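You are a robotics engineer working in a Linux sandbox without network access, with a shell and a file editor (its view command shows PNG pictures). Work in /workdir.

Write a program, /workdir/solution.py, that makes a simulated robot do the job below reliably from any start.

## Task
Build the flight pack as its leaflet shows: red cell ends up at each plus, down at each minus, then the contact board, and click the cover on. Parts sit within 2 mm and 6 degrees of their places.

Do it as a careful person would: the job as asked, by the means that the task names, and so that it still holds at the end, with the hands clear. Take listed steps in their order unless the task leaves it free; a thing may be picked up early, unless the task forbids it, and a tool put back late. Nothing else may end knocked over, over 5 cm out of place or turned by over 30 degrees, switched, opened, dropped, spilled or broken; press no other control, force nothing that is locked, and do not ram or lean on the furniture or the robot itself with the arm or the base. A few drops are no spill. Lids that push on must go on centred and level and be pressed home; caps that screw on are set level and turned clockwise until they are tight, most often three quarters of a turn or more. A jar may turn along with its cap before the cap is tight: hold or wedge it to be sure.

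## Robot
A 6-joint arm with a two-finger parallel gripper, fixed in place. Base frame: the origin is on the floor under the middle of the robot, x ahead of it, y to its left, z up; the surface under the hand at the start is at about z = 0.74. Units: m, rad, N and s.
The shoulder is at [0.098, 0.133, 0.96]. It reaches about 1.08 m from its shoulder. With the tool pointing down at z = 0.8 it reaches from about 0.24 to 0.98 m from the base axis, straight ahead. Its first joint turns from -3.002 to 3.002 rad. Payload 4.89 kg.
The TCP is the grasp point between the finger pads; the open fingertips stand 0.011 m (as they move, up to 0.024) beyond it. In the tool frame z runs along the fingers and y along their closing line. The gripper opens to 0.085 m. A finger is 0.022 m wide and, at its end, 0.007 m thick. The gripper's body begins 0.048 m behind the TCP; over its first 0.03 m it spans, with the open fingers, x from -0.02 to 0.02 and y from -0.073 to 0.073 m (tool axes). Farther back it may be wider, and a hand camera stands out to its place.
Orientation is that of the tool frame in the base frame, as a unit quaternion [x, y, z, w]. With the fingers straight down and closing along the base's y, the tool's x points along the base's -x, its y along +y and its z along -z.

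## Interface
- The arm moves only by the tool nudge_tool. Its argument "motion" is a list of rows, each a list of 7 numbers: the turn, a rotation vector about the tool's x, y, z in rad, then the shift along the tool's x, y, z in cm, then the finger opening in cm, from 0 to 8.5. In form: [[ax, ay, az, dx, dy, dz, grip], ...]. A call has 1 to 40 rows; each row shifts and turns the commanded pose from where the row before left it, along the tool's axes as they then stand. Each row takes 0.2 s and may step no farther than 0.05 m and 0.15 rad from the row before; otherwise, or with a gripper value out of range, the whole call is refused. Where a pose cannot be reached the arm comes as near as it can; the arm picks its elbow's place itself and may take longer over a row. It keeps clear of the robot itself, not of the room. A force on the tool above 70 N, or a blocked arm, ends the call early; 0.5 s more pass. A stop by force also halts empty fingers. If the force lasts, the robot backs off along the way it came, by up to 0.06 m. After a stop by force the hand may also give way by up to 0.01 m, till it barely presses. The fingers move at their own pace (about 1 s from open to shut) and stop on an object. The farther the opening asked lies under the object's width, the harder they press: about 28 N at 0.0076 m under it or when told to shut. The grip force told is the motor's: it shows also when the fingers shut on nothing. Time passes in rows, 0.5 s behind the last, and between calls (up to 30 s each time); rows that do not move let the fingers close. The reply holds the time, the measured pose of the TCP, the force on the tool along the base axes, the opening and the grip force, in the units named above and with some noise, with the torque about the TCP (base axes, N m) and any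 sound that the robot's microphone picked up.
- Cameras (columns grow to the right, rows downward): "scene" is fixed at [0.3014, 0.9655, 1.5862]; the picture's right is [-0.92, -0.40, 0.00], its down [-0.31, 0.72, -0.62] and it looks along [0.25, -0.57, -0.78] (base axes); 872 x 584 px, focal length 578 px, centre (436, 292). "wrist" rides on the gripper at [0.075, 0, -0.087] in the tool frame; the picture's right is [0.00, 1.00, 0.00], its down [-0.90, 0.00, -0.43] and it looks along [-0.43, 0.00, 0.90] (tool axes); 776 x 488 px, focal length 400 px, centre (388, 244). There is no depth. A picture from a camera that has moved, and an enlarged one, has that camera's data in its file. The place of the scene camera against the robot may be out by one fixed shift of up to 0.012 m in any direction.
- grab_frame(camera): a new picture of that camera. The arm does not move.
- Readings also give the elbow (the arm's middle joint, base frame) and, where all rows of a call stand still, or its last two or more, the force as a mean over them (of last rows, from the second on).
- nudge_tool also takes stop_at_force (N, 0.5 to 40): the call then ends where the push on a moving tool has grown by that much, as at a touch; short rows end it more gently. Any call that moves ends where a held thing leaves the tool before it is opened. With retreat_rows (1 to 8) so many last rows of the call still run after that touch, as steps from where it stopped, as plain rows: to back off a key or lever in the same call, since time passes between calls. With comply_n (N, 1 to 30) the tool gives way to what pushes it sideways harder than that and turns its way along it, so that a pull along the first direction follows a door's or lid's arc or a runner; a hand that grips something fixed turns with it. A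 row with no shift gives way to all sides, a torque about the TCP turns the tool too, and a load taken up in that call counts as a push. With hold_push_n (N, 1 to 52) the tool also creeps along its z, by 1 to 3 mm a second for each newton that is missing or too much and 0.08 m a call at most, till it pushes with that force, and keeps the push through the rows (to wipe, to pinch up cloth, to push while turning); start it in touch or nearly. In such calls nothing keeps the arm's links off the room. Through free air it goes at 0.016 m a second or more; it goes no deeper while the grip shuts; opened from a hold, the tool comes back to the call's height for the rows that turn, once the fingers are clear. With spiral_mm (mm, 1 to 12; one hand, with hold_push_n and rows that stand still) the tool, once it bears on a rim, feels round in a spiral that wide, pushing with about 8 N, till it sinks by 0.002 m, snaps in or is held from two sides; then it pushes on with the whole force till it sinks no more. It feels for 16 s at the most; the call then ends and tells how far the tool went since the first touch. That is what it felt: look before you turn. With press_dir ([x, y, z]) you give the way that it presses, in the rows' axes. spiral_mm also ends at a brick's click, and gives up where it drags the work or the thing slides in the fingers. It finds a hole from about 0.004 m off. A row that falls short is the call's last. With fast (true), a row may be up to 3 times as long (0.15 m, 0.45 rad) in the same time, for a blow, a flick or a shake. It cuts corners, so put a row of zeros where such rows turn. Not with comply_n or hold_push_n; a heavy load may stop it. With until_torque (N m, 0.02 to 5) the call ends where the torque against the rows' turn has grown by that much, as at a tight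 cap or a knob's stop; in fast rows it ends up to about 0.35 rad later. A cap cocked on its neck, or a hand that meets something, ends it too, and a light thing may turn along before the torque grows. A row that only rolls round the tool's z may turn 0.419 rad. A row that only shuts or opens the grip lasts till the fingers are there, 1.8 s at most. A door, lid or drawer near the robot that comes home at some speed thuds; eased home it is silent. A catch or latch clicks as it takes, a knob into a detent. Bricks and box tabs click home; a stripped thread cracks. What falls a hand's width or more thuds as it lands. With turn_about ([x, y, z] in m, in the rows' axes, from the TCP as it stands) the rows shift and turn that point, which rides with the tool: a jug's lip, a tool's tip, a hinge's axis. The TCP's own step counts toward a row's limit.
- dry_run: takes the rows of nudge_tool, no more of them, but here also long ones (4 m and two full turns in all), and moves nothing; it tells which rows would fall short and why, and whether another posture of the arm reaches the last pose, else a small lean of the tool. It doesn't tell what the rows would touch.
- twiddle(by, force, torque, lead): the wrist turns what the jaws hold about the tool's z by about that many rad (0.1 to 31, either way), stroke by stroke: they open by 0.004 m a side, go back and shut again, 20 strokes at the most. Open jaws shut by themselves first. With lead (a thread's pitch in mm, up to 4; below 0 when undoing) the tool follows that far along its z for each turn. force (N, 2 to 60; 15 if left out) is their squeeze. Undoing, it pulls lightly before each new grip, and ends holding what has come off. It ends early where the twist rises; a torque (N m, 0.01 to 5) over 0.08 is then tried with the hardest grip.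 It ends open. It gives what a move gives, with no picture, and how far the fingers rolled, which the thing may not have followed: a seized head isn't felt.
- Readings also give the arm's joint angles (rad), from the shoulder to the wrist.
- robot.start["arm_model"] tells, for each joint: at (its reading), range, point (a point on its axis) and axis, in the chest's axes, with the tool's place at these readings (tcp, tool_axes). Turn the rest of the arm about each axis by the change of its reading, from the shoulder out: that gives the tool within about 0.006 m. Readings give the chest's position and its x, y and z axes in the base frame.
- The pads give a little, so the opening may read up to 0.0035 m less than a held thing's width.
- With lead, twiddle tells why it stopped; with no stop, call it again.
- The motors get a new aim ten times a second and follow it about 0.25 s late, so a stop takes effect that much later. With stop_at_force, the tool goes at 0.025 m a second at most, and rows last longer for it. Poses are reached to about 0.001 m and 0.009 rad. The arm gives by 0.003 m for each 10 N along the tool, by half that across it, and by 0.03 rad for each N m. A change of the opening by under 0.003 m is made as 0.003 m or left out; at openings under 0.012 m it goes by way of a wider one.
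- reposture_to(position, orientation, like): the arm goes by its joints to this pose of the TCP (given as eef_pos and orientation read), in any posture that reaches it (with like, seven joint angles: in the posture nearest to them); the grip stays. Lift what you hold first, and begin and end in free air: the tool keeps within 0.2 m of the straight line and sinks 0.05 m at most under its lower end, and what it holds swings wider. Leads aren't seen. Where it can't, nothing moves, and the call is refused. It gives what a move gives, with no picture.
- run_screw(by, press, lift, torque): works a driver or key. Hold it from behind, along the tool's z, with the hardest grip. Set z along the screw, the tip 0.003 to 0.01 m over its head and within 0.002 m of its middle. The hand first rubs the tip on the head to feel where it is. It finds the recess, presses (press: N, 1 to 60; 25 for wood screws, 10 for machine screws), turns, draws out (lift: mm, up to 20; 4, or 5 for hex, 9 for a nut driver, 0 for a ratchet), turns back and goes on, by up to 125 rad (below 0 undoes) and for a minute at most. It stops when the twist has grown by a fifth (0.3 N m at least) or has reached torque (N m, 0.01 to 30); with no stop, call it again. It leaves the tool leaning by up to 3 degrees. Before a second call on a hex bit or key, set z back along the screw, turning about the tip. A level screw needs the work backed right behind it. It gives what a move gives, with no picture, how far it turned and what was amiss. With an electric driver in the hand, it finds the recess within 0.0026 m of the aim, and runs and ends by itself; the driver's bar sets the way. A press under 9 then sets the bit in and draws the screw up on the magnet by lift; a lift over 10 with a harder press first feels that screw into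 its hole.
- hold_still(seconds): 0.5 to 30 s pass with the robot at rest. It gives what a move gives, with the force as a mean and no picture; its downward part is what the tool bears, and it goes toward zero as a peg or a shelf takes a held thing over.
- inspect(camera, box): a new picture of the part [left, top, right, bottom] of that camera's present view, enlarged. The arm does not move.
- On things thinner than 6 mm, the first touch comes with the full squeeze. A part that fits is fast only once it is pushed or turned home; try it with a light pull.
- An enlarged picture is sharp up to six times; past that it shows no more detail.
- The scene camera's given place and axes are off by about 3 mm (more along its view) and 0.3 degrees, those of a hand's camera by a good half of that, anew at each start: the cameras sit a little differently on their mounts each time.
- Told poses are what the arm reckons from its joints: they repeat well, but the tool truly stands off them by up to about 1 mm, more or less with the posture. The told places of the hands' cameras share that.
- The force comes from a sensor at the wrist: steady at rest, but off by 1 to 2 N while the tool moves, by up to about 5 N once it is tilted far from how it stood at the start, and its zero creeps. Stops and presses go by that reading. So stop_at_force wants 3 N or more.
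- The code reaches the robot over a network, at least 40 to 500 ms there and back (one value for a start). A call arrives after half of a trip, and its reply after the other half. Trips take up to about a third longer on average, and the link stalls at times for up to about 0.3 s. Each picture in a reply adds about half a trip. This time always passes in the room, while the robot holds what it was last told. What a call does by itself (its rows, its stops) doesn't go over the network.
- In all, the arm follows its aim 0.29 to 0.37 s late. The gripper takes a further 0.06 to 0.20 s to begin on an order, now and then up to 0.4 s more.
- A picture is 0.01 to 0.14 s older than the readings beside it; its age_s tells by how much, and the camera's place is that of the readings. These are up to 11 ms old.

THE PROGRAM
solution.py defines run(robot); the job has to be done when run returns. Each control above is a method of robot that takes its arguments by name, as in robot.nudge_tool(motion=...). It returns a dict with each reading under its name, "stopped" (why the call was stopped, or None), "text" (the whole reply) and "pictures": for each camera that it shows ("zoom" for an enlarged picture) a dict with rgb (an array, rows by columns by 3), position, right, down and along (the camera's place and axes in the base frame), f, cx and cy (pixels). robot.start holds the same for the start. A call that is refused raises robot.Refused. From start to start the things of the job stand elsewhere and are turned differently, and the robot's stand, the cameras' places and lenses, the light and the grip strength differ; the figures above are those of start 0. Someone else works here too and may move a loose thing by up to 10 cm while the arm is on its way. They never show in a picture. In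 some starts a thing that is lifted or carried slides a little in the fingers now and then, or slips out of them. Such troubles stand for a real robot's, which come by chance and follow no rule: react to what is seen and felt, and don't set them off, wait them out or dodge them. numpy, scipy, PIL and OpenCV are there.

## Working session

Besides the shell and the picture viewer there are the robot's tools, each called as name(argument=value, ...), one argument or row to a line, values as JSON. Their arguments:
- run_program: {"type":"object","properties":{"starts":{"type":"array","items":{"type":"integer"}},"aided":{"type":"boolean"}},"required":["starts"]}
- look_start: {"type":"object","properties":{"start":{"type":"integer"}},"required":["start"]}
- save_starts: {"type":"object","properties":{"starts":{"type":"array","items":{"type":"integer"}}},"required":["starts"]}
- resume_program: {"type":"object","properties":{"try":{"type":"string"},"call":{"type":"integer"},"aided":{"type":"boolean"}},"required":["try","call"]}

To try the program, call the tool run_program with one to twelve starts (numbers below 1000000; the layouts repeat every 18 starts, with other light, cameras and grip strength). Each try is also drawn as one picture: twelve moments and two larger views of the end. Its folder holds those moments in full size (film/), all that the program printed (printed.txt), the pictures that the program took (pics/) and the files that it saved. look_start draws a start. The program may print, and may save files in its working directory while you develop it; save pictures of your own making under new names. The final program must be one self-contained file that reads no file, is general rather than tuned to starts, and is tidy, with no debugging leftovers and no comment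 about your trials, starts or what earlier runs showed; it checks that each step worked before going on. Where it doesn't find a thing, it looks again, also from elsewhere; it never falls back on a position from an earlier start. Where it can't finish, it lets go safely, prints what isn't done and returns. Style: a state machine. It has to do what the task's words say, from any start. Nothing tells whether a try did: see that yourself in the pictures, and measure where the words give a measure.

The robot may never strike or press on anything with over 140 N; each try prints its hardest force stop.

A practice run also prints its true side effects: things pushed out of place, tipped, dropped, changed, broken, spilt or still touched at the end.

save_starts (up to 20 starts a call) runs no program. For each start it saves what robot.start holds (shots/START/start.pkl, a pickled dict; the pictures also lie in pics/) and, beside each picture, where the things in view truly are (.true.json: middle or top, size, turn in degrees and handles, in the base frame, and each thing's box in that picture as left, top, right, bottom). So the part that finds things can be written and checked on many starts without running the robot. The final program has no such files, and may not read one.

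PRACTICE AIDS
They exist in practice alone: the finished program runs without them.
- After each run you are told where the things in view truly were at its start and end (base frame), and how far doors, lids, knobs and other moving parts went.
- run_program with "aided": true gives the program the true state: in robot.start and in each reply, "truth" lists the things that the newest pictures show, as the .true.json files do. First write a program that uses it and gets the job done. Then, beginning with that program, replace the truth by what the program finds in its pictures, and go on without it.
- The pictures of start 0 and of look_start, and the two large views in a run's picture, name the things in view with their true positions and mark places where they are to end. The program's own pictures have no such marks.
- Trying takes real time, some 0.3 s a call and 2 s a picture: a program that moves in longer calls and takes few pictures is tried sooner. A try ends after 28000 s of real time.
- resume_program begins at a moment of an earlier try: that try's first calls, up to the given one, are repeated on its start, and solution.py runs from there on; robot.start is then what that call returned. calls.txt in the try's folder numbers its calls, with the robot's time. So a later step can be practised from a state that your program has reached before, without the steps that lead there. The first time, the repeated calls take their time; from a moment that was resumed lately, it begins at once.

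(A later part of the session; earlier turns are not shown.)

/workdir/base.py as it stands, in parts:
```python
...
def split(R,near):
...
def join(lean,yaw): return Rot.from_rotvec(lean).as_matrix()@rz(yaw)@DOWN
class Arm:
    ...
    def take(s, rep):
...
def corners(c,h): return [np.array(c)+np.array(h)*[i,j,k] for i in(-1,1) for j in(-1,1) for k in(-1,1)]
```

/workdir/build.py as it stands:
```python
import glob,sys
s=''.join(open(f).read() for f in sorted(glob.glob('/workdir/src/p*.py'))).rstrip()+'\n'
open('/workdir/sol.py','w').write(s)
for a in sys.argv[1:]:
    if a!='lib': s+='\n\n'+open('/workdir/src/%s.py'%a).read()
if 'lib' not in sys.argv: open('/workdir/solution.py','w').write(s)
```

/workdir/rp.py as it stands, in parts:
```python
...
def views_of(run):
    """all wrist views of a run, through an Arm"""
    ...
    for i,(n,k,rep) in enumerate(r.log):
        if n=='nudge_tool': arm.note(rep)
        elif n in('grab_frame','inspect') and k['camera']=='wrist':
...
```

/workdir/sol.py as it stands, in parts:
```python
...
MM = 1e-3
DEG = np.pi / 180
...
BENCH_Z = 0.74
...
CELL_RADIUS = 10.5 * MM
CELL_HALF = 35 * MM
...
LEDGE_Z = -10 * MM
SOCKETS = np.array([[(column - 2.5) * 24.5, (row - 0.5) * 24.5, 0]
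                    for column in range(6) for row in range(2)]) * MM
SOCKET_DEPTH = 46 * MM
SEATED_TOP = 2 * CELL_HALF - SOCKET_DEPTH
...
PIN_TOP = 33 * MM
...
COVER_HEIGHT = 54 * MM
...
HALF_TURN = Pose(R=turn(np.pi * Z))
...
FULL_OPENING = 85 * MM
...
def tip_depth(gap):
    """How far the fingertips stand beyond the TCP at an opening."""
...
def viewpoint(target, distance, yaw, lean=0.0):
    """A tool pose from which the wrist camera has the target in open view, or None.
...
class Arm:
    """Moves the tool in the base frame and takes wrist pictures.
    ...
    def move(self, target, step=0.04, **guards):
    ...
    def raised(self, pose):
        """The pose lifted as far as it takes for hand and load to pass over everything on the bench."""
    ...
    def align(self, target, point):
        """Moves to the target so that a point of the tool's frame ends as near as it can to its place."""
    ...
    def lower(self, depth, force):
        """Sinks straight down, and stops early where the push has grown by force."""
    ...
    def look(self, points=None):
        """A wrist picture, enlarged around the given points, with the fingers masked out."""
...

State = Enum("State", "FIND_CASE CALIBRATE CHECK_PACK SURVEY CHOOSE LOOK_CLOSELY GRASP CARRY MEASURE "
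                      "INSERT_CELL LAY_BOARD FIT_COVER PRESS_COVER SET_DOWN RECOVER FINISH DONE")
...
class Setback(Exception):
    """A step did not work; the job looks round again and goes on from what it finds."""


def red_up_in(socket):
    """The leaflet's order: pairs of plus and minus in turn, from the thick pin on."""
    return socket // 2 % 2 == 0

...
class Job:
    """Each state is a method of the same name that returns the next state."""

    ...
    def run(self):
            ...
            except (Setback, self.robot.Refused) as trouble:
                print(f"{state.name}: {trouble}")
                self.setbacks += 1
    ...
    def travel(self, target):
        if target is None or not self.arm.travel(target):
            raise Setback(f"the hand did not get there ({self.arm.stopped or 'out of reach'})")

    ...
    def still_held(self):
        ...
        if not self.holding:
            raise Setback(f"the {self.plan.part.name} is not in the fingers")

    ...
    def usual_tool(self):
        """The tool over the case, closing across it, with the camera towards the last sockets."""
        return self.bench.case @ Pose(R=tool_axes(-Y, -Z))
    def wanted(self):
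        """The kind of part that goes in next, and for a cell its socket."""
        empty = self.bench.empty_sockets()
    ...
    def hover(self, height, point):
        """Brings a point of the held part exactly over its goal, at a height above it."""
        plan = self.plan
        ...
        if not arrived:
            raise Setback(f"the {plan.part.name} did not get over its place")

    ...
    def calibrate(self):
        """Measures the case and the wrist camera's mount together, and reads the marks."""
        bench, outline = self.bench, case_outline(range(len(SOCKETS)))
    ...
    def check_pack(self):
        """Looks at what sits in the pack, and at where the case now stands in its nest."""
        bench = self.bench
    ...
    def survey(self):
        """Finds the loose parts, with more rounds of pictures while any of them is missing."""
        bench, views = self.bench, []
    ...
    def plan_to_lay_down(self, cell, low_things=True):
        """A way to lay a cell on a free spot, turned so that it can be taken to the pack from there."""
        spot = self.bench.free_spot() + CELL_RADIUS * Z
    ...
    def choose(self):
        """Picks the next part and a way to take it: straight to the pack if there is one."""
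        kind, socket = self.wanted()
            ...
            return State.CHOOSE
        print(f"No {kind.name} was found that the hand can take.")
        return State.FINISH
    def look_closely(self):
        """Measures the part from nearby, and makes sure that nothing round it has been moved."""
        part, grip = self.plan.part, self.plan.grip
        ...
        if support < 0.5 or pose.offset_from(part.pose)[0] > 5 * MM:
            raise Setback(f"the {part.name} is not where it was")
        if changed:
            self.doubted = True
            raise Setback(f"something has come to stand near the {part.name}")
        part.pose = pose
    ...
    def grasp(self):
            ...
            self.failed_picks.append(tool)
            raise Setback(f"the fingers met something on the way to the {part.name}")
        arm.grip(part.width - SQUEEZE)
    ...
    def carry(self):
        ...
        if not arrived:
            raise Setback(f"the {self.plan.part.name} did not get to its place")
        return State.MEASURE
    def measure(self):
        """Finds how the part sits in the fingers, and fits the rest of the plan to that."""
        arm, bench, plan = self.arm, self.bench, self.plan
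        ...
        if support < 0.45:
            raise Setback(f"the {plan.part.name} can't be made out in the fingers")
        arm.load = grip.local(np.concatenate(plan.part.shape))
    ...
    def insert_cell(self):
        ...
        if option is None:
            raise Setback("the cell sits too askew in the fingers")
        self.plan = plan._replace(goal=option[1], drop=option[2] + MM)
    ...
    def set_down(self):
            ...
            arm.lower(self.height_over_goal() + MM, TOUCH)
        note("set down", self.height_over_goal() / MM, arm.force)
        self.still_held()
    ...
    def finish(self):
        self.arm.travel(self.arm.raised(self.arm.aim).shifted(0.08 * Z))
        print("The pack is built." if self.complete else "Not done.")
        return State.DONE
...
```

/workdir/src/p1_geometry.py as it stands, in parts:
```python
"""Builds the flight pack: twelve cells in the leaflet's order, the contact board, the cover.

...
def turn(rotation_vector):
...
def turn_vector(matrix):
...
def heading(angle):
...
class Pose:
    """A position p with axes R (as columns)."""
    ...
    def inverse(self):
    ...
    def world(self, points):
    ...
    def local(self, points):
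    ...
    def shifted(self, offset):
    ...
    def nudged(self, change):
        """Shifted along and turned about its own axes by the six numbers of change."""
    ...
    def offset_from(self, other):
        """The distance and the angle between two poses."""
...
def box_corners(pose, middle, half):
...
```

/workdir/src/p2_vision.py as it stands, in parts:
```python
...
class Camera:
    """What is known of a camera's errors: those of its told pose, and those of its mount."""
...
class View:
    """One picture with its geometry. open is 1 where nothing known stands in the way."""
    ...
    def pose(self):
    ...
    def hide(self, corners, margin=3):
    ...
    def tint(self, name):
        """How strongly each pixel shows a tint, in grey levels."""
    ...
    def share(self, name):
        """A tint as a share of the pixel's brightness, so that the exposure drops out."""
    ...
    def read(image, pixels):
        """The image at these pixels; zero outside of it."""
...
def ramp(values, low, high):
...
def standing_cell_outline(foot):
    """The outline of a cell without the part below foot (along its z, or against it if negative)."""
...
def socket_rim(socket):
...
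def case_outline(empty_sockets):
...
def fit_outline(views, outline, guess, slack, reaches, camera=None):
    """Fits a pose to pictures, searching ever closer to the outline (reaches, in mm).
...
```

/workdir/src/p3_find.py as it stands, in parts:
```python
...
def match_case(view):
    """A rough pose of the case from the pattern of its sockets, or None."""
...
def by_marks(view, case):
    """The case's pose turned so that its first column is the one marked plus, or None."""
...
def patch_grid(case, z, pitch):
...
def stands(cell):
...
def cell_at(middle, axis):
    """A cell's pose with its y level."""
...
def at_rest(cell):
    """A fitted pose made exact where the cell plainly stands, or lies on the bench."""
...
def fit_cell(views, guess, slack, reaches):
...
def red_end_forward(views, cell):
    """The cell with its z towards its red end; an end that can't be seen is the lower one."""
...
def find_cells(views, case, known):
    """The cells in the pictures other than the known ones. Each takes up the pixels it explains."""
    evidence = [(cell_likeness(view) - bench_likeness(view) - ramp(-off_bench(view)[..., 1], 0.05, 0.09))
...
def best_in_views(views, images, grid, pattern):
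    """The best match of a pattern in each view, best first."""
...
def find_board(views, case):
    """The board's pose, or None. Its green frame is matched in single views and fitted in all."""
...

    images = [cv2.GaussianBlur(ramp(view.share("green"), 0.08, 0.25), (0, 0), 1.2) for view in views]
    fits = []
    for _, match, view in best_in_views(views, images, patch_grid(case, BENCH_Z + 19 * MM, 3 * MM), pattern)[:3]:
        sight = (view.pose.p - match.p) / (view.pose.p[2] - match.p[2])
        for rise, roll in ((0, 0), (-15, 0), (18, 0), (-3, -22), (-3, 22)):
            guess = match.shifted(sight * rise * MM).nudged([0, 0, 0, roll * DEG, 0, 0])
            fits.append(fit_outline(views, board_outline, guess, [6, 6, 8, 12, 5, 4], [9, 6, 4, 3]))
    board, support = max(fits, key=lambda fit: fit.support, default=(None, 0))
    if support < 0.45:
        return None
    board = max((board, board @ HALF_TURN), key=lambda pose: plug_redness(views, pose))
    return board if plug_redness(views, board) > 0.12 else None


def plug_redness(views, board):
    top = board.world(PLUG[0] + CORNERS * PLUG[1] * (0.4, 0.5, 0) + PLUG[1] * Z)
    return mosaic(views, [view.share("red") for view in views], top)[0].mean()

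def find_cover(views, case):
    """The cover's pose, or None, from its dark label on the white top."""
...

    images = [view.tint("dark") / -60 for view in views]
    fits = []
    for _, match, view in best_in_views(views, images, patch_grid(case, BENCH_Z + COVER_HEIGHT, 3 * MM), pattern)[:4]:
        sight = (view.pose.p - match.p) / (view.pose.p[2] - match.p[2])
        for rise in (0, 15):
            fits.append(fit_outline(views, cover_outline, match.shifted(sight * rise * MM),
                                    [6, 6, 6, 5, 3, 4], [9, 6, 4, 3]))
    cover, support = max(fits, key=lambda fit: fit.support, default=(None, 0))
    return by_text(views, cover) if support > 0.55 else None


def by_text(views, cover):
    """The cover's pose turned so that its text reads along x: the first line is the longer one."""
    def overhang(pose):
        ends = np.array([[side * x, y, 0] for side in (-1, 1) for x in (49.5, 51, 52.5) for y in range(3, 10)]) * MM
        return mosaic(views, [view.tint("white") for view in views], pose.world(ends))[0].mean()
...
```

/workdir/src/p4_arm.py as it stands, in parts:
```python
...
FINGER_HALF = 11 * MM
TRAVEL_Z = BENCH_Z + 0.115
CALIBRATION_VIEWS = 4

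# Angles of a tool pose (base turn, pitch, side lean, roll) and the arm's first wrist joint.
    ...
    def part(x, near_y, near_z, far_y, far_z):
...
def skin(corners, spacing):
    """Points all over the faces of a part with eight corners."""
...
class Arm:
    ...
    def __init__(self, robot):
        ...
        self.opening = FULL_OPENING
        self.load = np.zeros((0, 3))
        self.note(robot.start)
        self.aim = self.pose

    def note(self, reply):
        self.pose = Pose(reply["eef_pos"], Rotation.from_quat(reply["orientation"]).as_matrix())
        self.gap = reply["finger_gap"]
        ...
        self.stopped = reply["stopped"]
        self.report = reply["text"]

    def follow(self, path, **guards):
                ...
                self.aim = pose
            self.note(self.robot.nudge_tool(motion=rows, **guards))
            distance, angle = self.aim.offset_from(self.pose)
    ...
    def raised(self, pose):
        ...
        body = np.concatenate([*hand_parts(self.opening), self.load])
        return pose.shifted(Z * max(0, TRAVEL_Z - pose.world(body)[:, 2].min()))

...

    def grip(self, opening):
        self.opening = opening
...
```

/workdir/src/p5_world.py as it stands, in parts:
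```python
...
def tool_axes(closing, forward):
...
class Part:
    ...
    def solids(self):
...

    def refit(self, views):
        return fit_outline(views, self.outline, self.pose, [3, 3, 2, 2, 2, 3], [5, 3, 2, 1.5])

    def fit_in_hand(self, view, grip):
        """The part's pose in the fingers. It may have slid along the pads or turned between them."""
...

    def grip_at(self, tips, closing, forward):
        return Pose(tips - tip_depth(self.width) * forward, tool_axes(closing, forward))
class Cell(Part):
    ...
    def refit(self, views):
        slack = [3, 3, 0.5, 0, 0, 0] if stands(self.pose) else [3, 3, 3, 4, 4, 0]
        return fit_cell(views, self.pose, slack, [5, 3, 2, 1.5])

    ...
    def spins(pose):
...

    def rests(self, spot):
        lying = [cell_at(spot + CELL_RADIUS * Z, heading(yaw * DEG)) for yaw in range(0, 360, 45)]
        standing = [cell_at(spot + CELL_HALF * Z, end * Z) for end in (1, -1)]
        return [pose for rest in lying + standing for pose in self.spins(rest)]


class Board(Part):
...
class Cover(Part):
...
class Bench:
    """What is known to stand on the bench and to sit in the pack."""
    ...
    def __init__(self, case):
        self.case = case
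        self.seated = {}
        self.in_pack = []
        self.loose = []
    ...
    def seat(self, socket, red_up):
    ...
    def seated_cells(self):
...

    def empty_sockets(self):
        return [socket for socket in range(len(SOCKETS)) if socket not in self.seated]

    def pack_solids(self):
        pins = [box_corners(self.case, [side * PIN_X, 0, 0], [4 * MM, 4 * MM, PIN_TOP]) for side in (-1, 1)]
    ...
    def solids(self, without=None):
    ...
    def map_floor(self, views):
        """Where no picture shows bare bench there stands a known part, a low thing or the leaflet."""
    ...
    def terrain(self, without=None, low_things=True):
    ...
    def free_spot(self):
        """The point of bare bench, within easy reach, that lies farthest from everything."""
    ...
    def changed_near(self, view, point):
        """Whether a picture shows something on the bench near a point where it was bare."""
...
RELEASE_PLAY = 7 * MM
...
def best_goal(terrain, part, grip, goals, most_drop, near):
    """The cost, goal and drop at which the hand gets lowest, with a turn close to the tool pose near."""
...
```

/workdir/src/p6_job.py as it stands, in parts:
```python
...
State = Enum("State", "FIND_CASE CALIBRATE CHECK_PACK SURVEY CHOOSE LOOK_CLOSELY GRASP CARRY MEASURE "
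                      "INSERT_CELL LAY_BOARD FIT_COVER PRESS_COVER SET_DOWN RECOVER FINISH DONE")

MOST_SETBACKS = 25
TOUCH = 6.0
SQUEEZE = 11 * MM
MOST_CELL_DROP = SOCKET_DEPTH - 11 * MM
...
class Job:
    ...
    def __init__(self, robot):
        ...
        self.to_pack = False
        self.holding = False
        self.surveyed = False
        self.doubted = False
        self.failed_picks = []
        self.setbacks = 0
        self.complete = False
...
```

```bash
cd /workdir
python3 - <<'EOF'
import re
p='src/p4_arm.py'; s=open(p).read()
s=s.replace('''TRAVEL_Z = BENCH_Z + 0.115
''','''TRAVEL_Z = BENCH_Z + 0.125
CARRY_Z = BENCH_Z + 0.1
''')
s=s.replace('''        self.load = np.zeros((0, 3))
        self.note(robot.start)
        self.aim = self.pose

    def note(self, reply):''','''        self.load = np.zeros((0, 3))
        self.sounds = ""
        self.take_readings(robot.start)
        self.aim = self.pose

    def take_readings(self, reply):''')
s=s.replace('''        self.report = reply["text"]
''','''        self.sounds += str(reply.get("heard") or "")
''')
s=s.replace("self.note(self.robot.nudge_tool(motion=rows, **guards))","self.take_readings(self.robot.nudge_tool(motion=rows, **guards))")
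s=s.replace('''        return pose.shifted(Z * max(0, TRAVEL_Z - pose.world(body)[:, 2].min()))''','''        level = CARRY_Z if len(self.load) else TRAVEL_Z
        return pose.shifted(Z * max(0, level - pose.world(body)[:, 2].min()))''')
s=s.replace('''    def grip(self, opening):''','''    def press(self, force, **options):
        """Pushes straight down with a force, from where the tool is in touch."""
        rows = [[0, 0, 0, 0, 0, 0, 100 * self.opening]] * 8
        self.take_readings(self.robot.nudge_tool(motion=rows, hold_push_n=force,
                                                 press_dir=(-Z @ self.aim.R).tolist(), **options))
        self.aim = self.pose

    def grip(self, opening):''')
open(p,'w').write(s)
s=open('rp.py').read().replace('arm.note(rep)','arm.take_readings(rep)'); open('rp.py','w').write(s)
EOF
cat > solution.py <<'EOF'
import numpy as np
def show(tag,r):
    print(tag,r['time_s'],r['eef_pos'],r['orientation'],r['wrist_force'],r['finger_gap'],r['stopped'],r.get('heard'),[l for l in r['text'].split('\n') if l.split(':')[0] not in ('time_s','orientation','joint angles','elbow','chest position','chest axes','wrist_torque','eef_pos','wrist_force','finger_gap','gripper_force',"joints allow a turn about the tool's z of")][:2])
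def run(robot):
    r=robot.nudge_tool(motion=[[0,0,0,0,0,0,7.0]]); show('open',r)
    r=robot.nudge_tool(motion=[[0,0,0,0,0,-2,7.0]]*2); show('up',r)
    r=robot.nudge_tool(motion=[[0,0,0,0,0,0,0]]); show('shut',r)
    r=robot.nudge_tool(motion=[[0,0,0,0,0,0.5,0]]*8,stop_at_force=6); show('touch',r)
    r=robot.nudge_tool(motion=[[0,0,0,0,0,0,0]]*8,hold_push_n=40,press_dir=[0,0,1]); show('press',r)
    r=robot.nudge_tool(motion=[[0,0,0,0,0,-1,0]]); show('up',r)
    r=robot.nudge_tool(motion=[[0,0,0,0,0,-1,0]]); show('up',r)
    r=robot.nudge_tool(motion=[[0,0,0,0,0,-1,0]]); show('up',r)
    r=robot.nudge_tool(motion=[[0,0,0,0,0,-3,0]]*4); show('up',r)
    robot.grab_frame(camera='wrist')
EOF
```

```text
(no output)
```

resume_program(
  try="012_start0",
  call=217,
)

```text
start 0: the program ran to its end; ended at 493 s after 10 calls; force stops 0; side effects: none; picture: runs/014_start0/film.png
truly, at the start (base frame, m): purple lithium cell middle [0.532, 0.769, 0.775], turned 100.0 degrees; purple lithium cell middle [0.445, 0.129, 0.775], turned 6.0 degrees; purple lithium cell middle [0.463, 0.599, 0.781], turned -7.0 degrees; purple lithium cell middle [0.457, 0.545, 0.781], turned -7.0 degrees; purple lithium cell middle [0.541, 0.664, 0.781], turned 172.0 degrees; purple lithium cell middle [0.686, 0.619, 0.775], turned 20.0 degrees; purple lithium cell middle [0.51, 0.251, 0.781], turned 0.0 degrees; purple lithium cell middle [0.564, 0.251, 0.781], turned 0.0 degrees; purple lithium cell middle [0.479, 0.466, 0.775], turned -96.0 degrees; purple lithium cell middle [0.638, 0.254, 0.775], turned -154.0 degrees; purple lithium cell middle [0.51, 0.143, 0.781], turned 0.0 degrees; purple lithium cell middle [0.564, 0.143, 0.781], turned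 0.0 degrees; green contact board middle [0.704, 0.486, 0.764], turned 116.0 degrees; pack cover middle [0.706, 0.271, 0.767], turned -87.0 degrees; yellow signal lead middle [0.652, -0.05, 0.743]; green signal lead middle [0.652, 0.04, 0.743]
truly, at the end (base frame, m): pack cover middle [0.597, 0.41, 0.807], turned -90.0 degrees; cell case middle [0.597, 0.41, 0.782], turned -90.0 degrees; contact board rest middle [0.704, 0.515, 0.748], turned -90.0 degrees; white cell stand middle [0.49, 0.596, 0.752], turned -97.0 degrees; green cell stand middle [0.537, 0.197, 0.752], turned -90.0 degrees; flight pack leaflet middle [0.902, 0.446, 0.873], turned -92.0 degrees; green signal lead middle [0.652, 0.04, 0.743]
open 478.8 [0.5965, 0.4106, 0.836] [-0.705, 0.71, -0.002, -0.007] [-0.1, 0.5, 0.2] 0.0703 None None ['mean force: [-0.23, 0.6, 0.46]']
up 480.2 [0.596, 0.4102, 0.8755] [-0.705, 0.71, -0.002, -0.006] [0.3, 0.4, -0.7] 0.0703 None None []
shut 482.3 [0.5961, 0.4102, 0.8754] [-0.704, 0.71, -0.002, -0.007] [-0.1, 0.4, -0.9] 0.0 None None ['mean force: [0.17, 0.44, -0.92]']
touch 484.3 [0.596, 0.4101, 0.8593] [-0.704, 0.71, -0.002, -0.007] [0.1, 0.9, 0.6] 0.0 stopped in row 5: the force on the tool changed by as much as was asked; the commanded pose now lies on the row's line, as far along as the tool got None ["stopped in row 5: the force on the tool changed by as much as was asked; the commanded pose now lies on the row's line, as far along as the tool got"]
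press 486.9 [0.5966, 0.41, 0.8574] [-0.705, 0.71, -0.003, 0.0] [-6.5, -3.5, 38.3] 0.0 None snap ['mean force: [-5.64, -3.02, 30.97]', 'heard: snap']
up 488.0 [0.5967, 0.4101, 0.8577] [-0.705, 0.71, -0.002, -0.001] [-1.5, -1.1, 16.7] 0.0 None None []
up 489.2 [0.5957, 0.4097, 0.8585] [-0.705, 0.71, -0.001, -0.004] [-0.6, 0.0, -0.4] 0.0 None None []
up 490.3 [0.5958, 0.4097, 0.8689] [-0.705, 0.71, -0.001, -0.004] [-0.6, 0.4, -0.9] 0.0 None None []
up 492.1 [0.5966, 0.4109, 0.9895] [-0.705, 0.71, -0.002, -0.003] [0.5, 0.4, -0.4] 0.0 None None []
```

```bash
cd /workdir && python3 - <<'EOF'
p='src/p4_arm.py'; s=open(p).read()
s=s.replace('''                                                 press_dir=(-Z @ self.aim.R).tolist(), **options))
        self.aim = self.pose
''','''                                                 press_dir=(-Z @ self.aim.R).tolist(), **options))
        self.aim = self.pose.shifted(-GIVE * max(0.0, self.force[2]) * Z)
''')
s=s.replace('''CALIBRATION_VIEWS = 4
''','''GIVE = 0.3 * MM
CALIBRATION_VIEWS = 4
''')
open(p,'w').write(s)

p='src/p5_world.py'; s=open(p).read()
s=s.replace('''    def grip_at(self, tips''','''    def rests(self, spot):
        """Poses in which it can be put aside, given a free spot of bench: back where it came from."""
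        return [self.pose]

    def grip_at(self, tips''')
s=s.replace('''
    def rests(self, spot):
        return [Pose(spot + 2 * BOARD_THICKNESS * Z, turn(yaw * DEG * Z)) for yaw in (-90, 90)]
''','')
s=s.replace('''
    def rests(self, spot):
        return [Pose(spot + COVER_HEIGHT * Z, turn(yaw * DEG * Z)) for yaw in (-90, 90)]
''','')
s=s.replace('''    def pack_solids(self):''','''    def on_pack(self, part):
        """Whether a loose part lies on the case or sticks out of it."""
        points = self.case.local(np.concatenate([skin(corners, 8 * MM) for corners in part.boxes()]))
        return bool(((np.abs(points[:, :2]) < CASE_HALF).all(axis=1) & (points[:, 2] > 0)).any())

    def pack_solids(self):''')
s=s.replace('''    def refit(self, views):
        return fit_outline(views, self.outline, self.pose, [3, 3, 2''','''    def boxes(self):
        return self.solids()

    def refit(self, views):
        return fit_outline(views, self.outline, self.pose, [3, 3, 2''')
open(p,'w').write(s)
EOF
grep -n "boxes" src/p5_world.py
```

```text
16:    def boxes(self):
172:        points = self.case.local(np.concatenate([skin(corners, 8 * MM) for corners in part.boxes()]))
```

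```bash
cd /workdir && python3 - <<'EOF'
p='src/p5_world.py'; s=open(p).read()
s=s.replace('''    def boxes(self):
        return self.solids()

''','')
s=s.replace('''        points = self.case.local(np.concatenate([skin(corners, 8 * MM) for corners in part.boxes()]))
        return bool(((np.abs(points[:, :2]) < CASE_HALF).all(axis=1) & (points[:, 2] > 0)).any())
''','''        points = self.case.local(np.concatenate(part.solids()))
        hulls = [cv2.convexHull(np.float32(corners[:, :2] / MM)) for corners in (points, CORNERS * [*STEP_HALF, 0])]
        return points[:, 2].max() > 0 and cv2.intersectConvexConvex(*hulls)[0] > 20
''')
open(p,'w').write(s)

p='src/p6_job.py'; s=open(p).read()
s=s.replace('''"INSERT_CELL LAY_BOARD FIT_COVER PRESS_COVER SET_DOWN RECOVER FINISH DONE")

MOST_SETBACKS = 25
TOUCH = 6.0
''','''"INSERT_CELL LAY_BOARD FIT_COVER PRESS_COVER SET_DOWN RECOVER FINISH DONE")

MOST_SETBACKS = 25
TOUCH, FEEL, CLICK_PUSH = 6.0, 8.0, 40.0
''')
s=s.replace('''        self.holding = False
        self.surveyed = False
''','''        self.holding = False
        self.retried = False
        self.surveyed = False
        self.outdated = True
''')
open(p,'w').write(s)
EOF
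```

```text
(no output)
```

```bash
cd /workdir && cat > src/p6_job.py <<'EOF'
# ---------------------------------------------------------------------------- the job

State = Enum("State", "FIND_CASE CALIBRATE CHECK_PACK SURVEY CHOOSE LOOK_CLOSELY GRASP CARRY MEASURE "
                      "INSERT_CELL LAY_BOARD FIT_COVER PRESS_COVER SET_DOWN RECOVER FINISH DONE")

MOST_SETBACKS, MOST_PLANS, MOST_PRESSES = 25, 70, 3
TOUCH, FEEL, CLICK_PUSH = 6.0, 8.0, 40.0
SQUEEZE = 11 * MM
MOST_CELL_DROP = SOCKET_DEPTH - 11 * MM

# Spots to look at, from the middle of the case, with the tool's yaw and lean in degrees.
SURVEY_ROUNDS = (
    [(-0.07, y, 0, 15) for y in (-0.3, -0.1, 0.1, 0.3)] + [(0.07, y, 0, 0) for y in (0.3, 0.1, -0.1, -0.3)],
    [(x, y, 90, 0) for x, y in ((-0.1, -0.35), (0.12, -0.2), (-0.1, -0.05), (0.12, 0.1), (-0.1, 0.25))],
    [(x, y, -60, 0) for x, y in ((0.1, 0.3), (-0.12, 0.2), (0.1, 0), (-0.12, -0.2), (0.1, -0.35))],
)


class Setback(Exception):
    """A step did not work; the job looks round again and goes on from what it finds."""


def red_up_in(socket):
    """The leaflet's order: pairs of plus and minus in turn, from the thick pin on."""
    return socket // 2 % 2 == 0


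def yaw_of(tool):
    return np.arctan2(-tool.R[0, 1], tool.R[1, 1])


class Job:
    """Each state is a method of the same name that returns the next state."""

    def __init__(self, robot):
        self.robot = robot
        self.arm = Arm(robot)
        self.search = self.search_views()
        self.bench = None
        self.plan = None
        self.to_pack = False
        self.holding = False
        self.retried = False
        self.surveyed = False
        self.doubted = False
        self.failed_picks = []
        self.setbacks = self.plans = self.presses = 0
        self.complete = False

    def run(self):
        state = State.FIND_CASE
        while state is not State.DONE:
            try:
                state = getattr(self, state.name.lower())()
            except (Setback, self.robot.Refused) as trouble:
                print(f"{state.name}: {trouble}")
                self.setbacks += 1
                state = State.RECOVER

    # ------------------------------------------------------------------------ helpers

    def travel(self, target):
        if target is None or not self.arm.travel(target):
            raise Setback(f"the hand did not get there ({self.arm.stopped or 'out of reach'})")

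    def look_at(self, target, distance, yaw=0.0, lean=0.0, around=None):
        self.travel(viewpoint(target, distance, yaw, lean) or viewpoint(target, distance, 0.0, lean))
        return self.arm.look(around)

    def look_at_pack(self, distance, yaw=0.0, lean=0.0):
        case = self.bench.case
        return self.look_at(case.p, distance, yaw, lean, box_corners(case, 0, np.array([108, 45, 45]) * MM))

    def gap_fits(self):
        return abs(self.arm.gap - self.plan.part.width) < 5 * MM

    def still_held(self):
        if not self.gap_fits():
            raise Setback(f"the {self.plan.part.name} is not in the fingers")

    def let_go(self, play=RELEASE_PLAY):
        self.arm.grip(min(FULL_OPENING, self.arm.gap + play))
        self.holding = False
        self.arm.load = np.zeros((0, 3))

    def usual_tool(self):
        """The tool over the case, closing across it, with the camera towards the last sockets."""
        return self.bench.case @ Pose(R=tool_axes(-Y, -Z))

    def wanted(self):
        """The kind of part that goes in next, and for a cell its socket."""
        empty = self.bench.empty_sockets()
        return (Cell, empty[0]) if empty else (Cover if self.bench.in_pack else Board, None)

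    def height_over_goal(self):
        return (self.arm.pose @ self.plan.grip.inverse()).p[2] - self.plan.goal.p[2]

    def hover(self, height, point):
        """Brings a point of the held part exactly over its goal, at a height above it."""
        plan = self.plan
        arrived = self.arm.align((plan.goal @ plan.grip).shifted(height * Z), plan.grip.local(point))
        self.still_held()
        if not arrived:
            raise Setback(f"the {plan.part.name} did not get over its place")
        note("hover", ((self.arm.pose @ plan.grip.inverse()).world(point) - plan.goal.world(point)) / MM, end=" ")

    def bring_down(self, height, entry):
        """Lowers the held part to a height over its goal. If it catches above entry, it feels for the way in."""
        self.arm.lower(self.height_over_goal() - height, TOUCH)
        self.still_held()
        note("lowered", self.height_over_goal() / MM, height / MM, self.arm.force)
        if self.height_over_goal() > entry:
            self.arm.press(FEEL, spiral_mm=4)
            self.still_held()
            note("SPIRAL", self.height_over_goal() / MM, self.arm.stopped)
            if self.height_over_goal() > entry:
                raise Setback(f"the {self.plan.part.name} did not go into its place")
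            self.arm.move(self.arm.pose.shifted(MM * Z))

    # ------------------------------------------------------------------------ finding the pack

    def search_views(self):
        yield View(self.robot.start["pictures"]["scene"], Camera())
        for x, y in ((0.6, 0.35), (0.55, 0.0), (0.5, 0.6), (0.55, -0.35), (0.75, 0.3), (0.4, 0.25)):
            pose = viewpoint(np.array([x, y, BENCH_Z]), 0.45, 0.0)
            if pose and self.arm.travel(pose):
                yield View(self.robot.grab_frame(camera="wrist")["pictures"]["wrist"], Camera())
                yield View(self.robot.grab_frame(camera="scene")["pictures"]["scene"], Camera())

    def find_case(self):
        self.arm.opening = 0.0
        self.bench = None
        for view in self.search:
            case = match_case(view)
            if case:
                self.bench = Bench(case)
                return State.CALIBRATE
        print("The case was not found.")
        return State.FINISH

    def calibrate(self):
        """Measures the case and the wrist camera's mount together, and reads the marks."""
        bench, outline = self.bench, case_outline(range(len(SOCKETS)))
        views = [self.look_at_pack(0.24)]
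        bench.case = match_case(views[0])
        if bench.case is None:
            return State.FIND_CASE
        views += [self.look_at_pack(0.17, yaw * DEG) for yaw in (90, -90)]
        bench.case, support = fit_outline(views, outline, bench.case, [5, 5, 0, 0, 0, 3, 1.5, 1.5, 2.5, .3, .3, .3],
                                          [6, 4, 2, 1, 1], self.arm.camera)
        for yaw, lean in ((0, 30), (-40, 35), (40, 35)):
            case = by_marks(self.look_at_pack(0.22, yaw * DEG, lean * DEG), bench.case)
            if case and support > 0.5:
                bench.case, bench.measured = case, True
                note("case", case.p / MM, support)
                return State.SURVEY
        return State.FIND_CASE

    def check_pack(self):
        """Looks at what sits in the pack, and at where the case now stands in its nest."""
        bench = self.bench
        view = self.look_at_pack(0.21)
        if not bench.empty_sockets():
            offset = self.offset_in_pack(Cover, view)
            if offset is not None and np.linalg.norm(offset[:2]) < 2 * MM:
                self.complete = offset[2] < (1.5 if "snap" in self.arm.sounds else 0.6) * MM
                if self.complete:
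                    return State.FINISH
                if offset[2] < 5 * MM and self.presses < MOST_PRESSES:
                    return State.PRESS_COVER
            offset = self.offset_in_pack(Board, view)
            if offset is not None and np.linalg.norm(offset[:2]) < 2 * MM and offset[2] < 2 * MM:
                bench.in_pack = [Board(bench.case @ Board.in_pack)]
                return State.CHOOSE
        self.read_sockets(view)
        bench.case = self.refit_case(view)
        note("case", bench.case.p[:2] / MM, len(bench.seated))
        return State.CHOOSE

    def offset_in_pack(self, kind, view):
        """How far the board or the cover is seen from its place in the pack, or None."""
        place = self.bench.case @ kind.in_pack
        pose, support = kind(place).refit([view])
        if support > 0.3: note(kind.name, support, place.local(pose.p) / MM, turn_vector(place.R.T @ pose.R) / DEG)
        return place.local(pose.p) if support > 0.6 and pose.offset_from(place)[1] < 3.5 * DEG else None

    def read_sockets(self, view):
        """Notes which sockets hold a cell, and which way up. A socket that is hidden keeps its state."""
        bench = self.bench
        for socket in range(len(SOCKETS)):
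            cell = red_end_forward([view], bench.seat(socket, True))
            top = standing_cell_outline(np.sign(cell.R[2, 2]) * (SOCKET_DEPTH + 8 * MM))
            filled = fit_outline([view], top, cell, [0.6, 0.6, 0.5, 0, 0, 0], [2, 1.5]).support
            rim = fit_outline([view], lambda eye: [socket_rim(socket)], bench.case, [0.6, 0.6, 0, 0, 0, 0], [2, 1.5])
            if max(filled, rim.support) < 0.68: note("  socket", socket, filled, rim.support)
            if filled > 0.55:
                bench.seated[socket] = bool(cell.R[2, 2] > 0)
            elif rim.support > 0.55:
                bench.seated.pop(socket, None)

    def refit_case(self, view):
        bench = self.bench
        for solid in bench.pack_solids() + [solid for part in bench.loose for solid in part.solids()
                                            if solid[:, 2].max() > bench.case.p[2]]:
            view.hide(solid)
        case, support = fit_outline([view], case_outline(bench.empty_sockets()), bench.case,
                                    [0.5, 0.5, 0, 0, 0, 0.3], [2.5, 1.5, 1])
        return case if support > 0.5 else bench.case

    def survey(self):
        """Finds the loose parts, with more rounds of pictures while any of them is missing."""
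        bench, views = self.bench, []
        self.arm.opening = 0.0
        for spots in SURVEY_ROUNDS:
            for x, y, yaw, lean in spots:
                target = np.array([bench.case.p[0] + x, bench.case.p[1] + y, BENCH_Z])
                views.append(self.look_at(target, 0.42, yaw * DEG, lean * DEG))
            cells = find_cells(views, bench.case, bench.seated_cells()) if bench.empty_sockets() else []
            cells = [cell for cell in cells if not bench.take_as_seated(cell)]
            board = None if bench.in_pack else find_board(views, bench.case)
            cover = find_cover(views, bench.case)
            bench.loose = [kind(pose) for kind, poses in ((Cell, cells), (Board, [board]), (Cover, [cover]))
                           for pose in poses if pose]
            note("survey", len(cells), sum(not stands(c) for c in cells), bool(board), bool(cover))
            if len(cells) >= len(bench.empty_sockets()) and (board or bench.in_pack) and cover:
                break
        bench.map_floor(views)
        self.surveyed = True
        return State.CHOOSE

    # ------------------------------------------------------------------------ taking a part

    def plan_for(self, part, grips, goals, most_drop, low_things):
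        def untried(grip):
            offsets = [(part.pose @ grip).offset_from(failed) for failed in self.failed_picks]
            return not any(distance < 6 * MM and angle < 20 * DEG for distance, angle in offsets)

        return plan_transfer(self.bench.terrain(part, low_things), part,
                             [(cost, grip) for cost, grip in grips if untried(grip)],
                             goals, most_drop, self.usual_tool())

    def plan_to_pack(self, part, low_things=True):
        kind, socket = self.wanted()
        if kind is not Cell:
            return self.plan_for(part, part.grips(), [self.bench.case @ kind.in_pack], 0, low_things)
        red_up = red_up_in(socket)
        return self.plan_for(part, part.grips(1 if red_up else -1), Cell.spins(self.bench.seat(socket, red_up)),
                             MOST_CELL_DROP, low_things)

    def plan_to_lay_down(self, cell, low_things=True):
        """A way to lay a cell on a free spot, turned so that it can be taken to the pack from there."""
        spot = self.bench.free_spot() + CELL_RADIUS * Z
        onward = [self.plan_to_pack(Cell(cell_at(spot, heading(yaw * DEG)))) for yaw in range(0, 360, 30)]
        grips = [*cell.grips(1), *cell.grips(-1)] if stands(cell.pose) else list(cell.grips())
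        for then in sorted(filter(None, onward), key=lambda plan: plan.cost)[:4]:
            plan = self.plan_for(cell, grips, Cell.spins(then.part.pose), 4 * MM, low_things)
            if plan:
                return plan
        return None

    def choose(self):
        """Picks the next part and a way to take it: straight to the pack if there is one."""
        bench = self.bench
        self.plans += 1
        if self.plans > MOST_PLANS or any(up != red_up_in(socket) for socket, up in bench.seated.items()):
            return State.FINISH
        kind, socket = self.wanted()
        parts = [part for part in bench.loose if isinstance(part, kind)]
        parts = list(filter(bench.on_pack, parts)) or parts
        options = [(True, parts)]
        if kind is Cell:
            lying = [cell for cell in parts if not stands(cell.pose)]
            ready = [cell for cell in parts if stands(cell.pose) and (cell.pose.R[2, 2] > 0) == red_up_in(socket)]
            options = [(True, ready), (True, lying), (False, lying), (False, [] if ready or lying else parts)]
        for low_things, (to_pack, parts) in product((True, False) if self.surveyed else (True,), options):
            planner = self.plan_to_pack if to_pack else self.plan_to_lay_down
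            plans = [plan for plan in (planner(part, low_things) for part in parts) if plan]
            if plans:
                self.plan = min(plans, key=lambda plan: plan.cost + np.linalg.norm(plan.part.pose.p - bench.case.p))
                self.to_pack = to_pack
                note("PLAN", kind.name, socket, to_pack, low_things, self.plan.part.pose.p, self.plan.part.pose.R[:, 2], self.plan.cost, self.plan.drop, (self.plan.part.pose @ self.plan.grip).R[:, 2])
                return State.LOOK_CLOSELY
        if not self.surveyed:
            return State.SURVEY
        if self.failed_picks:
            self.failed_picks = []
            return State.CHOOSE
        print(f"No {kind.name} was found that the hand can take.")
        return State.FINISH

    def look_closely(self):
        """Measures the part from nearby, and makes sure that nothing round it has been moved."""
        part, grip = self.plan.part, self.plan.grip
        self.arm.opening = part.opening
        yaw = yaw_of(part.pose @ grip)
        steps = (0,) if isinstance(part, Cell) and stands(part.pose) else (-0.05, 0.05)
        views = [self.look_at(part.pose.p + step * heading(yaw + np.pi / 2), 0.2, yaw) for step in steps]
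        pose, support = part.refit(views)
        note("  close", support, (pose.p - part.pose.p) / MM, end=" ")
        if support < 0.5:
            raise Setback(f"the {part.name} is not where it was")
        if not self.doubted and any(self.bench.changed_near(view, part.pose.p) for view in views):
            self.doubted = True
            raise Setback(f"something has come to stand near the {part.name}")
        distance, angle = pose.offset_from(part.pose)
        part.pose = pose
        return State.GRASP if distance < 4 * MM and angle < 6 * DEG else State.CHOOSE

    def grasp(self):
        arm, part = self.arm, self.plan.part
        tool = part.pose @ self.plan.grip
        self.surveyed = self.doubted = self.retried = False
        self.travel(arm.raised(tool))
        self.failed_picks.append(tool)
        if not arm.move(tool, 5 * MM, stop_at_force=TOUCH) and arm.pose.offset_from(tool)[0] > 3 * MM:
            raise Setback(f"the fingers met something on the way to the {part.name}")
        arm.grip(part.width - SQUEEZE)
        note("grip", arm.gap / MM, arm.force)
        self.still_held()
        self.failed_picks.pop()
        self.holding = True
        self.bench.loose.remove(part)
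        self.plan = self.plan._replace(grip=part.pose.inverse() @ arm.pose)
        arm.load = self.plan.grip.local(np.concatenate(part.shape))
        return State.CARRY

    def carry(self):
        arrived = self.arm.travel(self.arm.raised(self.plan.goal @ self.plan.grip))
        self.still_held()
        if not arrived:
            raise Setback(f"the {self.plan.part.name} did not get to its place")
        return State.MEASURE

    def measure(self):
        """Finds how the part sits in the fingers, and fits the rest of the plan to that."""
        arm, plan = self.arm, self.plan
        view = arm.look()
        pose, support = plan.part.fit_in_hand(view, plan.grip)
        grip = pose.inverse() @ view.tool
        change = plan.grip @ grip.inverse()
        note("  held", support, change.p / MM, turn_vector(change.R) / DEG, end=" ")
        if support < 0.45:
            raise Setback(f"the {plan.part.name} can't be made out in the fingers")
        arm.load = grip.local(np.concatenate(plan.part.shape))
        self.plan = plan._replace(grip=grip)
        if not self.to_pack:
            return State.SET_DOWN
        return {Cell: State.INSERT_CELL, Board: State.LAY_BOARD, Cover: State.FIT_COVER}[type(plan.part)]

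    # ------------------------------------------------------------------------ putting parts in

    def insert_cell(self):
        arm, plan = self.arm, self.plan
        option = best_goal(self.bench.terrain(), plan.part, plan.grip, Cell.spins(plan.goal), MOST_CELL_DROP, arm.pose)
        if option is None:
            raise Setback("the cell sits too askew in the fingers")
        self.plan = plan._replace(goal=option[1], drop=option[2] + MM)
        self.travel(arm.raised(self.plan.goal @ plan.grip))
        self.hover(SOCKET_DEPTH + 4 * MM, -np.sign(plan.goal.R[2, 2]) * CELL_HALF * Z)
        self.bring_down(self.plan.drop, SOCKET_DEPTH - 6 * MM)
        self.let_go()
        return State.CHECK_PACK

    def lay_board(self):
        self.hover(PIN_TOP - SEATED_TOP + 6 * MM, np.zeros(3))
        self.bring_down(-3 * MM, 4 * MM)
        self.let_go()
        return State.CHECK_PACK

    def fit_cover(self):
        self.arm.sounds, self.presses = "", 0
        self.hover(PIN_TOP - LEDGE_Z + 4 * MM, -COVER_HEIGHT * Z)
        self.bring_down(-3 * MM, 5 * MM)
        self.let_go(12 * MM)
        return State.CHECK_PACK

    def press_cover(self):
        """Presses with shut fingertips: first on the cover's middle, later on one end or the other."""
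        arm = self.arm
        along = (0, 45, -45)[self.presses] * MM
        self.presses += 1
        tips = self.bench.case.world(Cover.in_pack.p + along * X)
        arm.opening = 0.0
        self.travel(Pose(tips + (tip_depth(0.0) + 12 * MM) * Z, self.usual_tool().R))
        if arm.lower(18 * MM, TOUCH):
            raise Setback("the fingertips did not meet the cover")
        arm.press(CLICK_PUSH)
        note("pressed", (arm.pose.p[2] - tips[2] - tip_depth(0.0)) / MM, arm.force, arm.sounds)
        return State.CHECK_PACK

    def set_down(self):
        """Lowers the held part on to the bench till it touches, and lets go."""
        arm, plan = self.arm, self.plan
        arm.travel((plan.goal @ plan.grip).shifted(30 * MM * Z))
        arm.lower(self.height_over_goal() + MM, TOUCH)
        note("set down", self.height_over_goal() / MM, arm.force)
        self.still_held()
        self.let_go(12 * MM)
        plan.part.pose = at_rest(plan.goal) if isinstance(plan.part, Cell) else plan.goal
        self.bench.loose.append(plan.part)
        return State.CHOOSE

    # ------------------------------------------------------------------------ troubles and the end

    def recover(self):
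        """A part that is still held gets one more try, then it is put aside. Else all is looked at anew."""
        bench, plan = self.bench, self.plan
        if self.holding and self.gap_fits() and self.setbacks < 2 * MOST_SETBACKS:
            if not self.retried and self.setbacks < MOST_SETBACKS:
                self.retried = True
                return State.CARRY
            option = best_goal(bench.terrain(), plan.part, plan.grip, plan.part.rests(bench.free_spot()),
                               4 * MM, self.arm.pose)
            self.plan = plan._replace(goal=option[1] if option else plan.part.pose)
            return State.SET_DOWN
        if self.setbacks >= MOST_SETBACKS:
            return State.FINISH
        if self.arm.opening < self.arm.gap - 2 * MM or self.holding:
            self.let_go()
        if bench is None or not bench.measured:
            return State.FIND_CASE
        bench.loose, self.surveyed = [], False
        return State.CHECK_PACK

    def finish(self):
        """Takes the hand clear and tells what is done."""
        try:
            self.let_go()
            self.arm.travel(self.arm.raised(self.arm.aim).shifted(0.08 * Z))
        except self.robot.Refused as refusal:
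            print(f"The hand could not be taken clear: {refusal}")
        seated = self.bench.seated if self.bench else {}
        wrong = sum(seated.get(socket) != red_up_in(socket) for socket in range(len(SOCKETS)))
        left = [f"{wrong} of the cells"] * bool(wrong) + ["the contact board"] * (not (seated and self.bench.in_pack))
        print("The pack is built." if self.complete else f"Not done: {', '.join([*left, 'the cover'])}.")
        return State.DONE


def note(*values, end="\n"):
    print(*[np.round(v, 3 if np.abs(v).max() < 1 else 1) if isinstance(v, (float, np.ndarray)) else v for v in values], end=end)


def run(robot):
    Job(robot).run()
EOF
python3 - <<'EOF'
p='src/p5_world.py'; s=open(p).read()
s=s.replace('''        self.case = case
        self.seated = {}''','''        self.case = case
        self.measured = False
        self.seated = {}''')
s=s.replace('''    def empty_sockets(self):''','''    def take_as_seated(self, cell):
        """Notes a cell that was found at the bottom of a socket; tells whether it was."""
        for socket in self.empty_sockets():
            if stands(cell) and np.linalg.norm(cell.p - self.seat(socket, True).p) < 2.5 * MM:
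                self.seated[socket] = bool(cell.R[2, 2] > 0)
                return True
        return False

    def empty_sockets(self):''')
s=s.replace('''        return fit_cell(views, self.pose, slack, [5, 3, 2, 1.5])''','''        return fit_cell(views, red_end_forward(views, self.pose), slack, [5, 3, 2, 1.5])''')
open(p,'w').write(s)

p='src/p3_find.py'; s=open(p).read()
old=s[s.index('    images = [cv2.GaussianBlur(ramp(view.share("green")'):s.index('def plug_redness')]
new='''    images = [cv2.GaussianBlur(ramp(view.share("green"), 0.08, 0.25), (0, 0), 1.2) for view in views]
    for level in BENCH_Z + np.array([19, 75]) * MM:
        fits = []
        for _, match, view in best_in_views(views, images, patch_grid(case, level, 3 * MM), pattern)[:3]:
            sight = (view.pose.p - match.p) / (view.pose.p[2] - match.p[2])
            for rise, roll in ((0, 0), (-15, 0), (18, 0), (-3, -22), (-3, 22)):
                guess = match.shifted(sight * rise * MM).nudged([0, 0, 0, roll * DEG, 0, 0])
                fits.append(fit_outline(views, board_outline, guess, [6, 6, 8, 12, 5, 4], [9, 6, 4, 3]))
        board, support = max(fits, key=lambda fit: fit.support, default=(None, 0))
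        if support > 0.45:
            board = max((board, board @ HALF_TURN), key=lambda pose: plug_redness(views, pose))
            if plug_redness(views, board) > 0.12:
                return board
    return None


'''
s=s.replace(old,new)
old=s[s.index('    images = [view.tint("dark") / -60 for view in views]'):s.index('def by_text')]
new='''    images = [view.tint("dark") / -60 for view in views]
    for level in BENCH_Z + np.array([COVER_HEIGHT, 100 * MM]):
        fits = []
        for _, match, view in best_in_views(views, images, patch_grid(case, level, 3 * MM), pattern)[:4]:
            sight = (view.pose.p - match.p) / (view.pose.p[2] - match.p[2])
            for rise in (0, 15):
                fits.append(fit_outline(views, cover_outline, match.shifted(sight * rise * MM),
                                        [6, 6, 6, 5, 3, 4], [9, 6, 4, 3]))
        cover, support = max(fits, key=lambda fit: fit.support, default=(None, 0))
        if support > 0.55:
            return by_text(views, cover)
    return None


'''
s=s.replace(old,new)
open(p,'w').write(s)
EOF
cat > src/dev.py <<'EOF'
import pickle as _pickle, traceback as _tb
class _Logger:
    def __init__(s, robot):
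        s._r = robot; s.Refused = robot.Refused; s.start = robot.start; s.log = [('start', {}, s._strip(robot.start))]
        s.truth = robot.start.get('truth')
    def _strip(s, rep):
        rep = dict(rep)
        rep['pictures'] = {k: {a: b for a, b in p.items() if a != 'rgb'} for k, p in rep.get('pictures', {}).items()}
        return rep
    def __getattr__(s, name):
        def call(**kw):
            rep = getattr(s._r, name)(**kw)
            s.log.append((name, kw, s._strip(rep)))
            if rep.get('heard') or (rep.get('stopped') and 'as much as was asked' not in rep['stopped']):
                print('\n   [%d %s] %s | %s' % (len(s.log) - 1, name, rep.get('stopped'), rep.get('heard')))
            return rep
        return call
_run = run
def run(robot):
    import io, contextlib
    r = _Logger(robot); out = io.StringIO()
    class Tee:
        def write(s, t):
            out.write(t.replace('PLAN', '#%d PLAN' % len(r.log)))
        def flush(s): pass
    try:
        with contextlib.redirect_stdout(Tee()):
            _run(r)
    except Exception:
        out.write('CRASH ' + _tb.format_exc())
    finally:
        _pickle.dump(r.log, open('log.pkl', 'wb'))
        open('notes.txt', 'w').write(out.getvalue())
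        import re
        for l in out.getvalue().split('\n'):
            m = re.search(r'([A-Z_]{5,}: .*|SPIRAL.*|CRASH.*|   \[.*|The .*|No.*)', l)
            if m: print(m.group(1)[:150])
EOF
python3 build.py dev && python3 -c "import sol"
```

```text
(no output)
```

```bash
cd /workdir && python3 - <<'EOF'
p='src/p6_job.py'; s=open(p).read()
old=s[s.index("            if offset is not None and np.linalg.norm(offset[:2]) < 2 * MM:\n                self.complete"):s.index("            offset = self.offset_in_pack(Board, view)")]
new='''            if offset is not None and np.linalg.norm(offset[:2]) < 2 * MM and offset[2] < 5 * MM:
                clicked = "snap" in self.arm.sounds
                if not clicked and self.presses < MOST_PRESSES:
                    return State.PRESS_COVER
                self.complete = offset[2] < (2 if clicked else 0.6) * MM
                if self.complete:
                    return State.FINISH
'''
s=s.replace(old,new); open(p,'w').write(s)
EOF
python3 build.py dev
```

```text
(no output)
```

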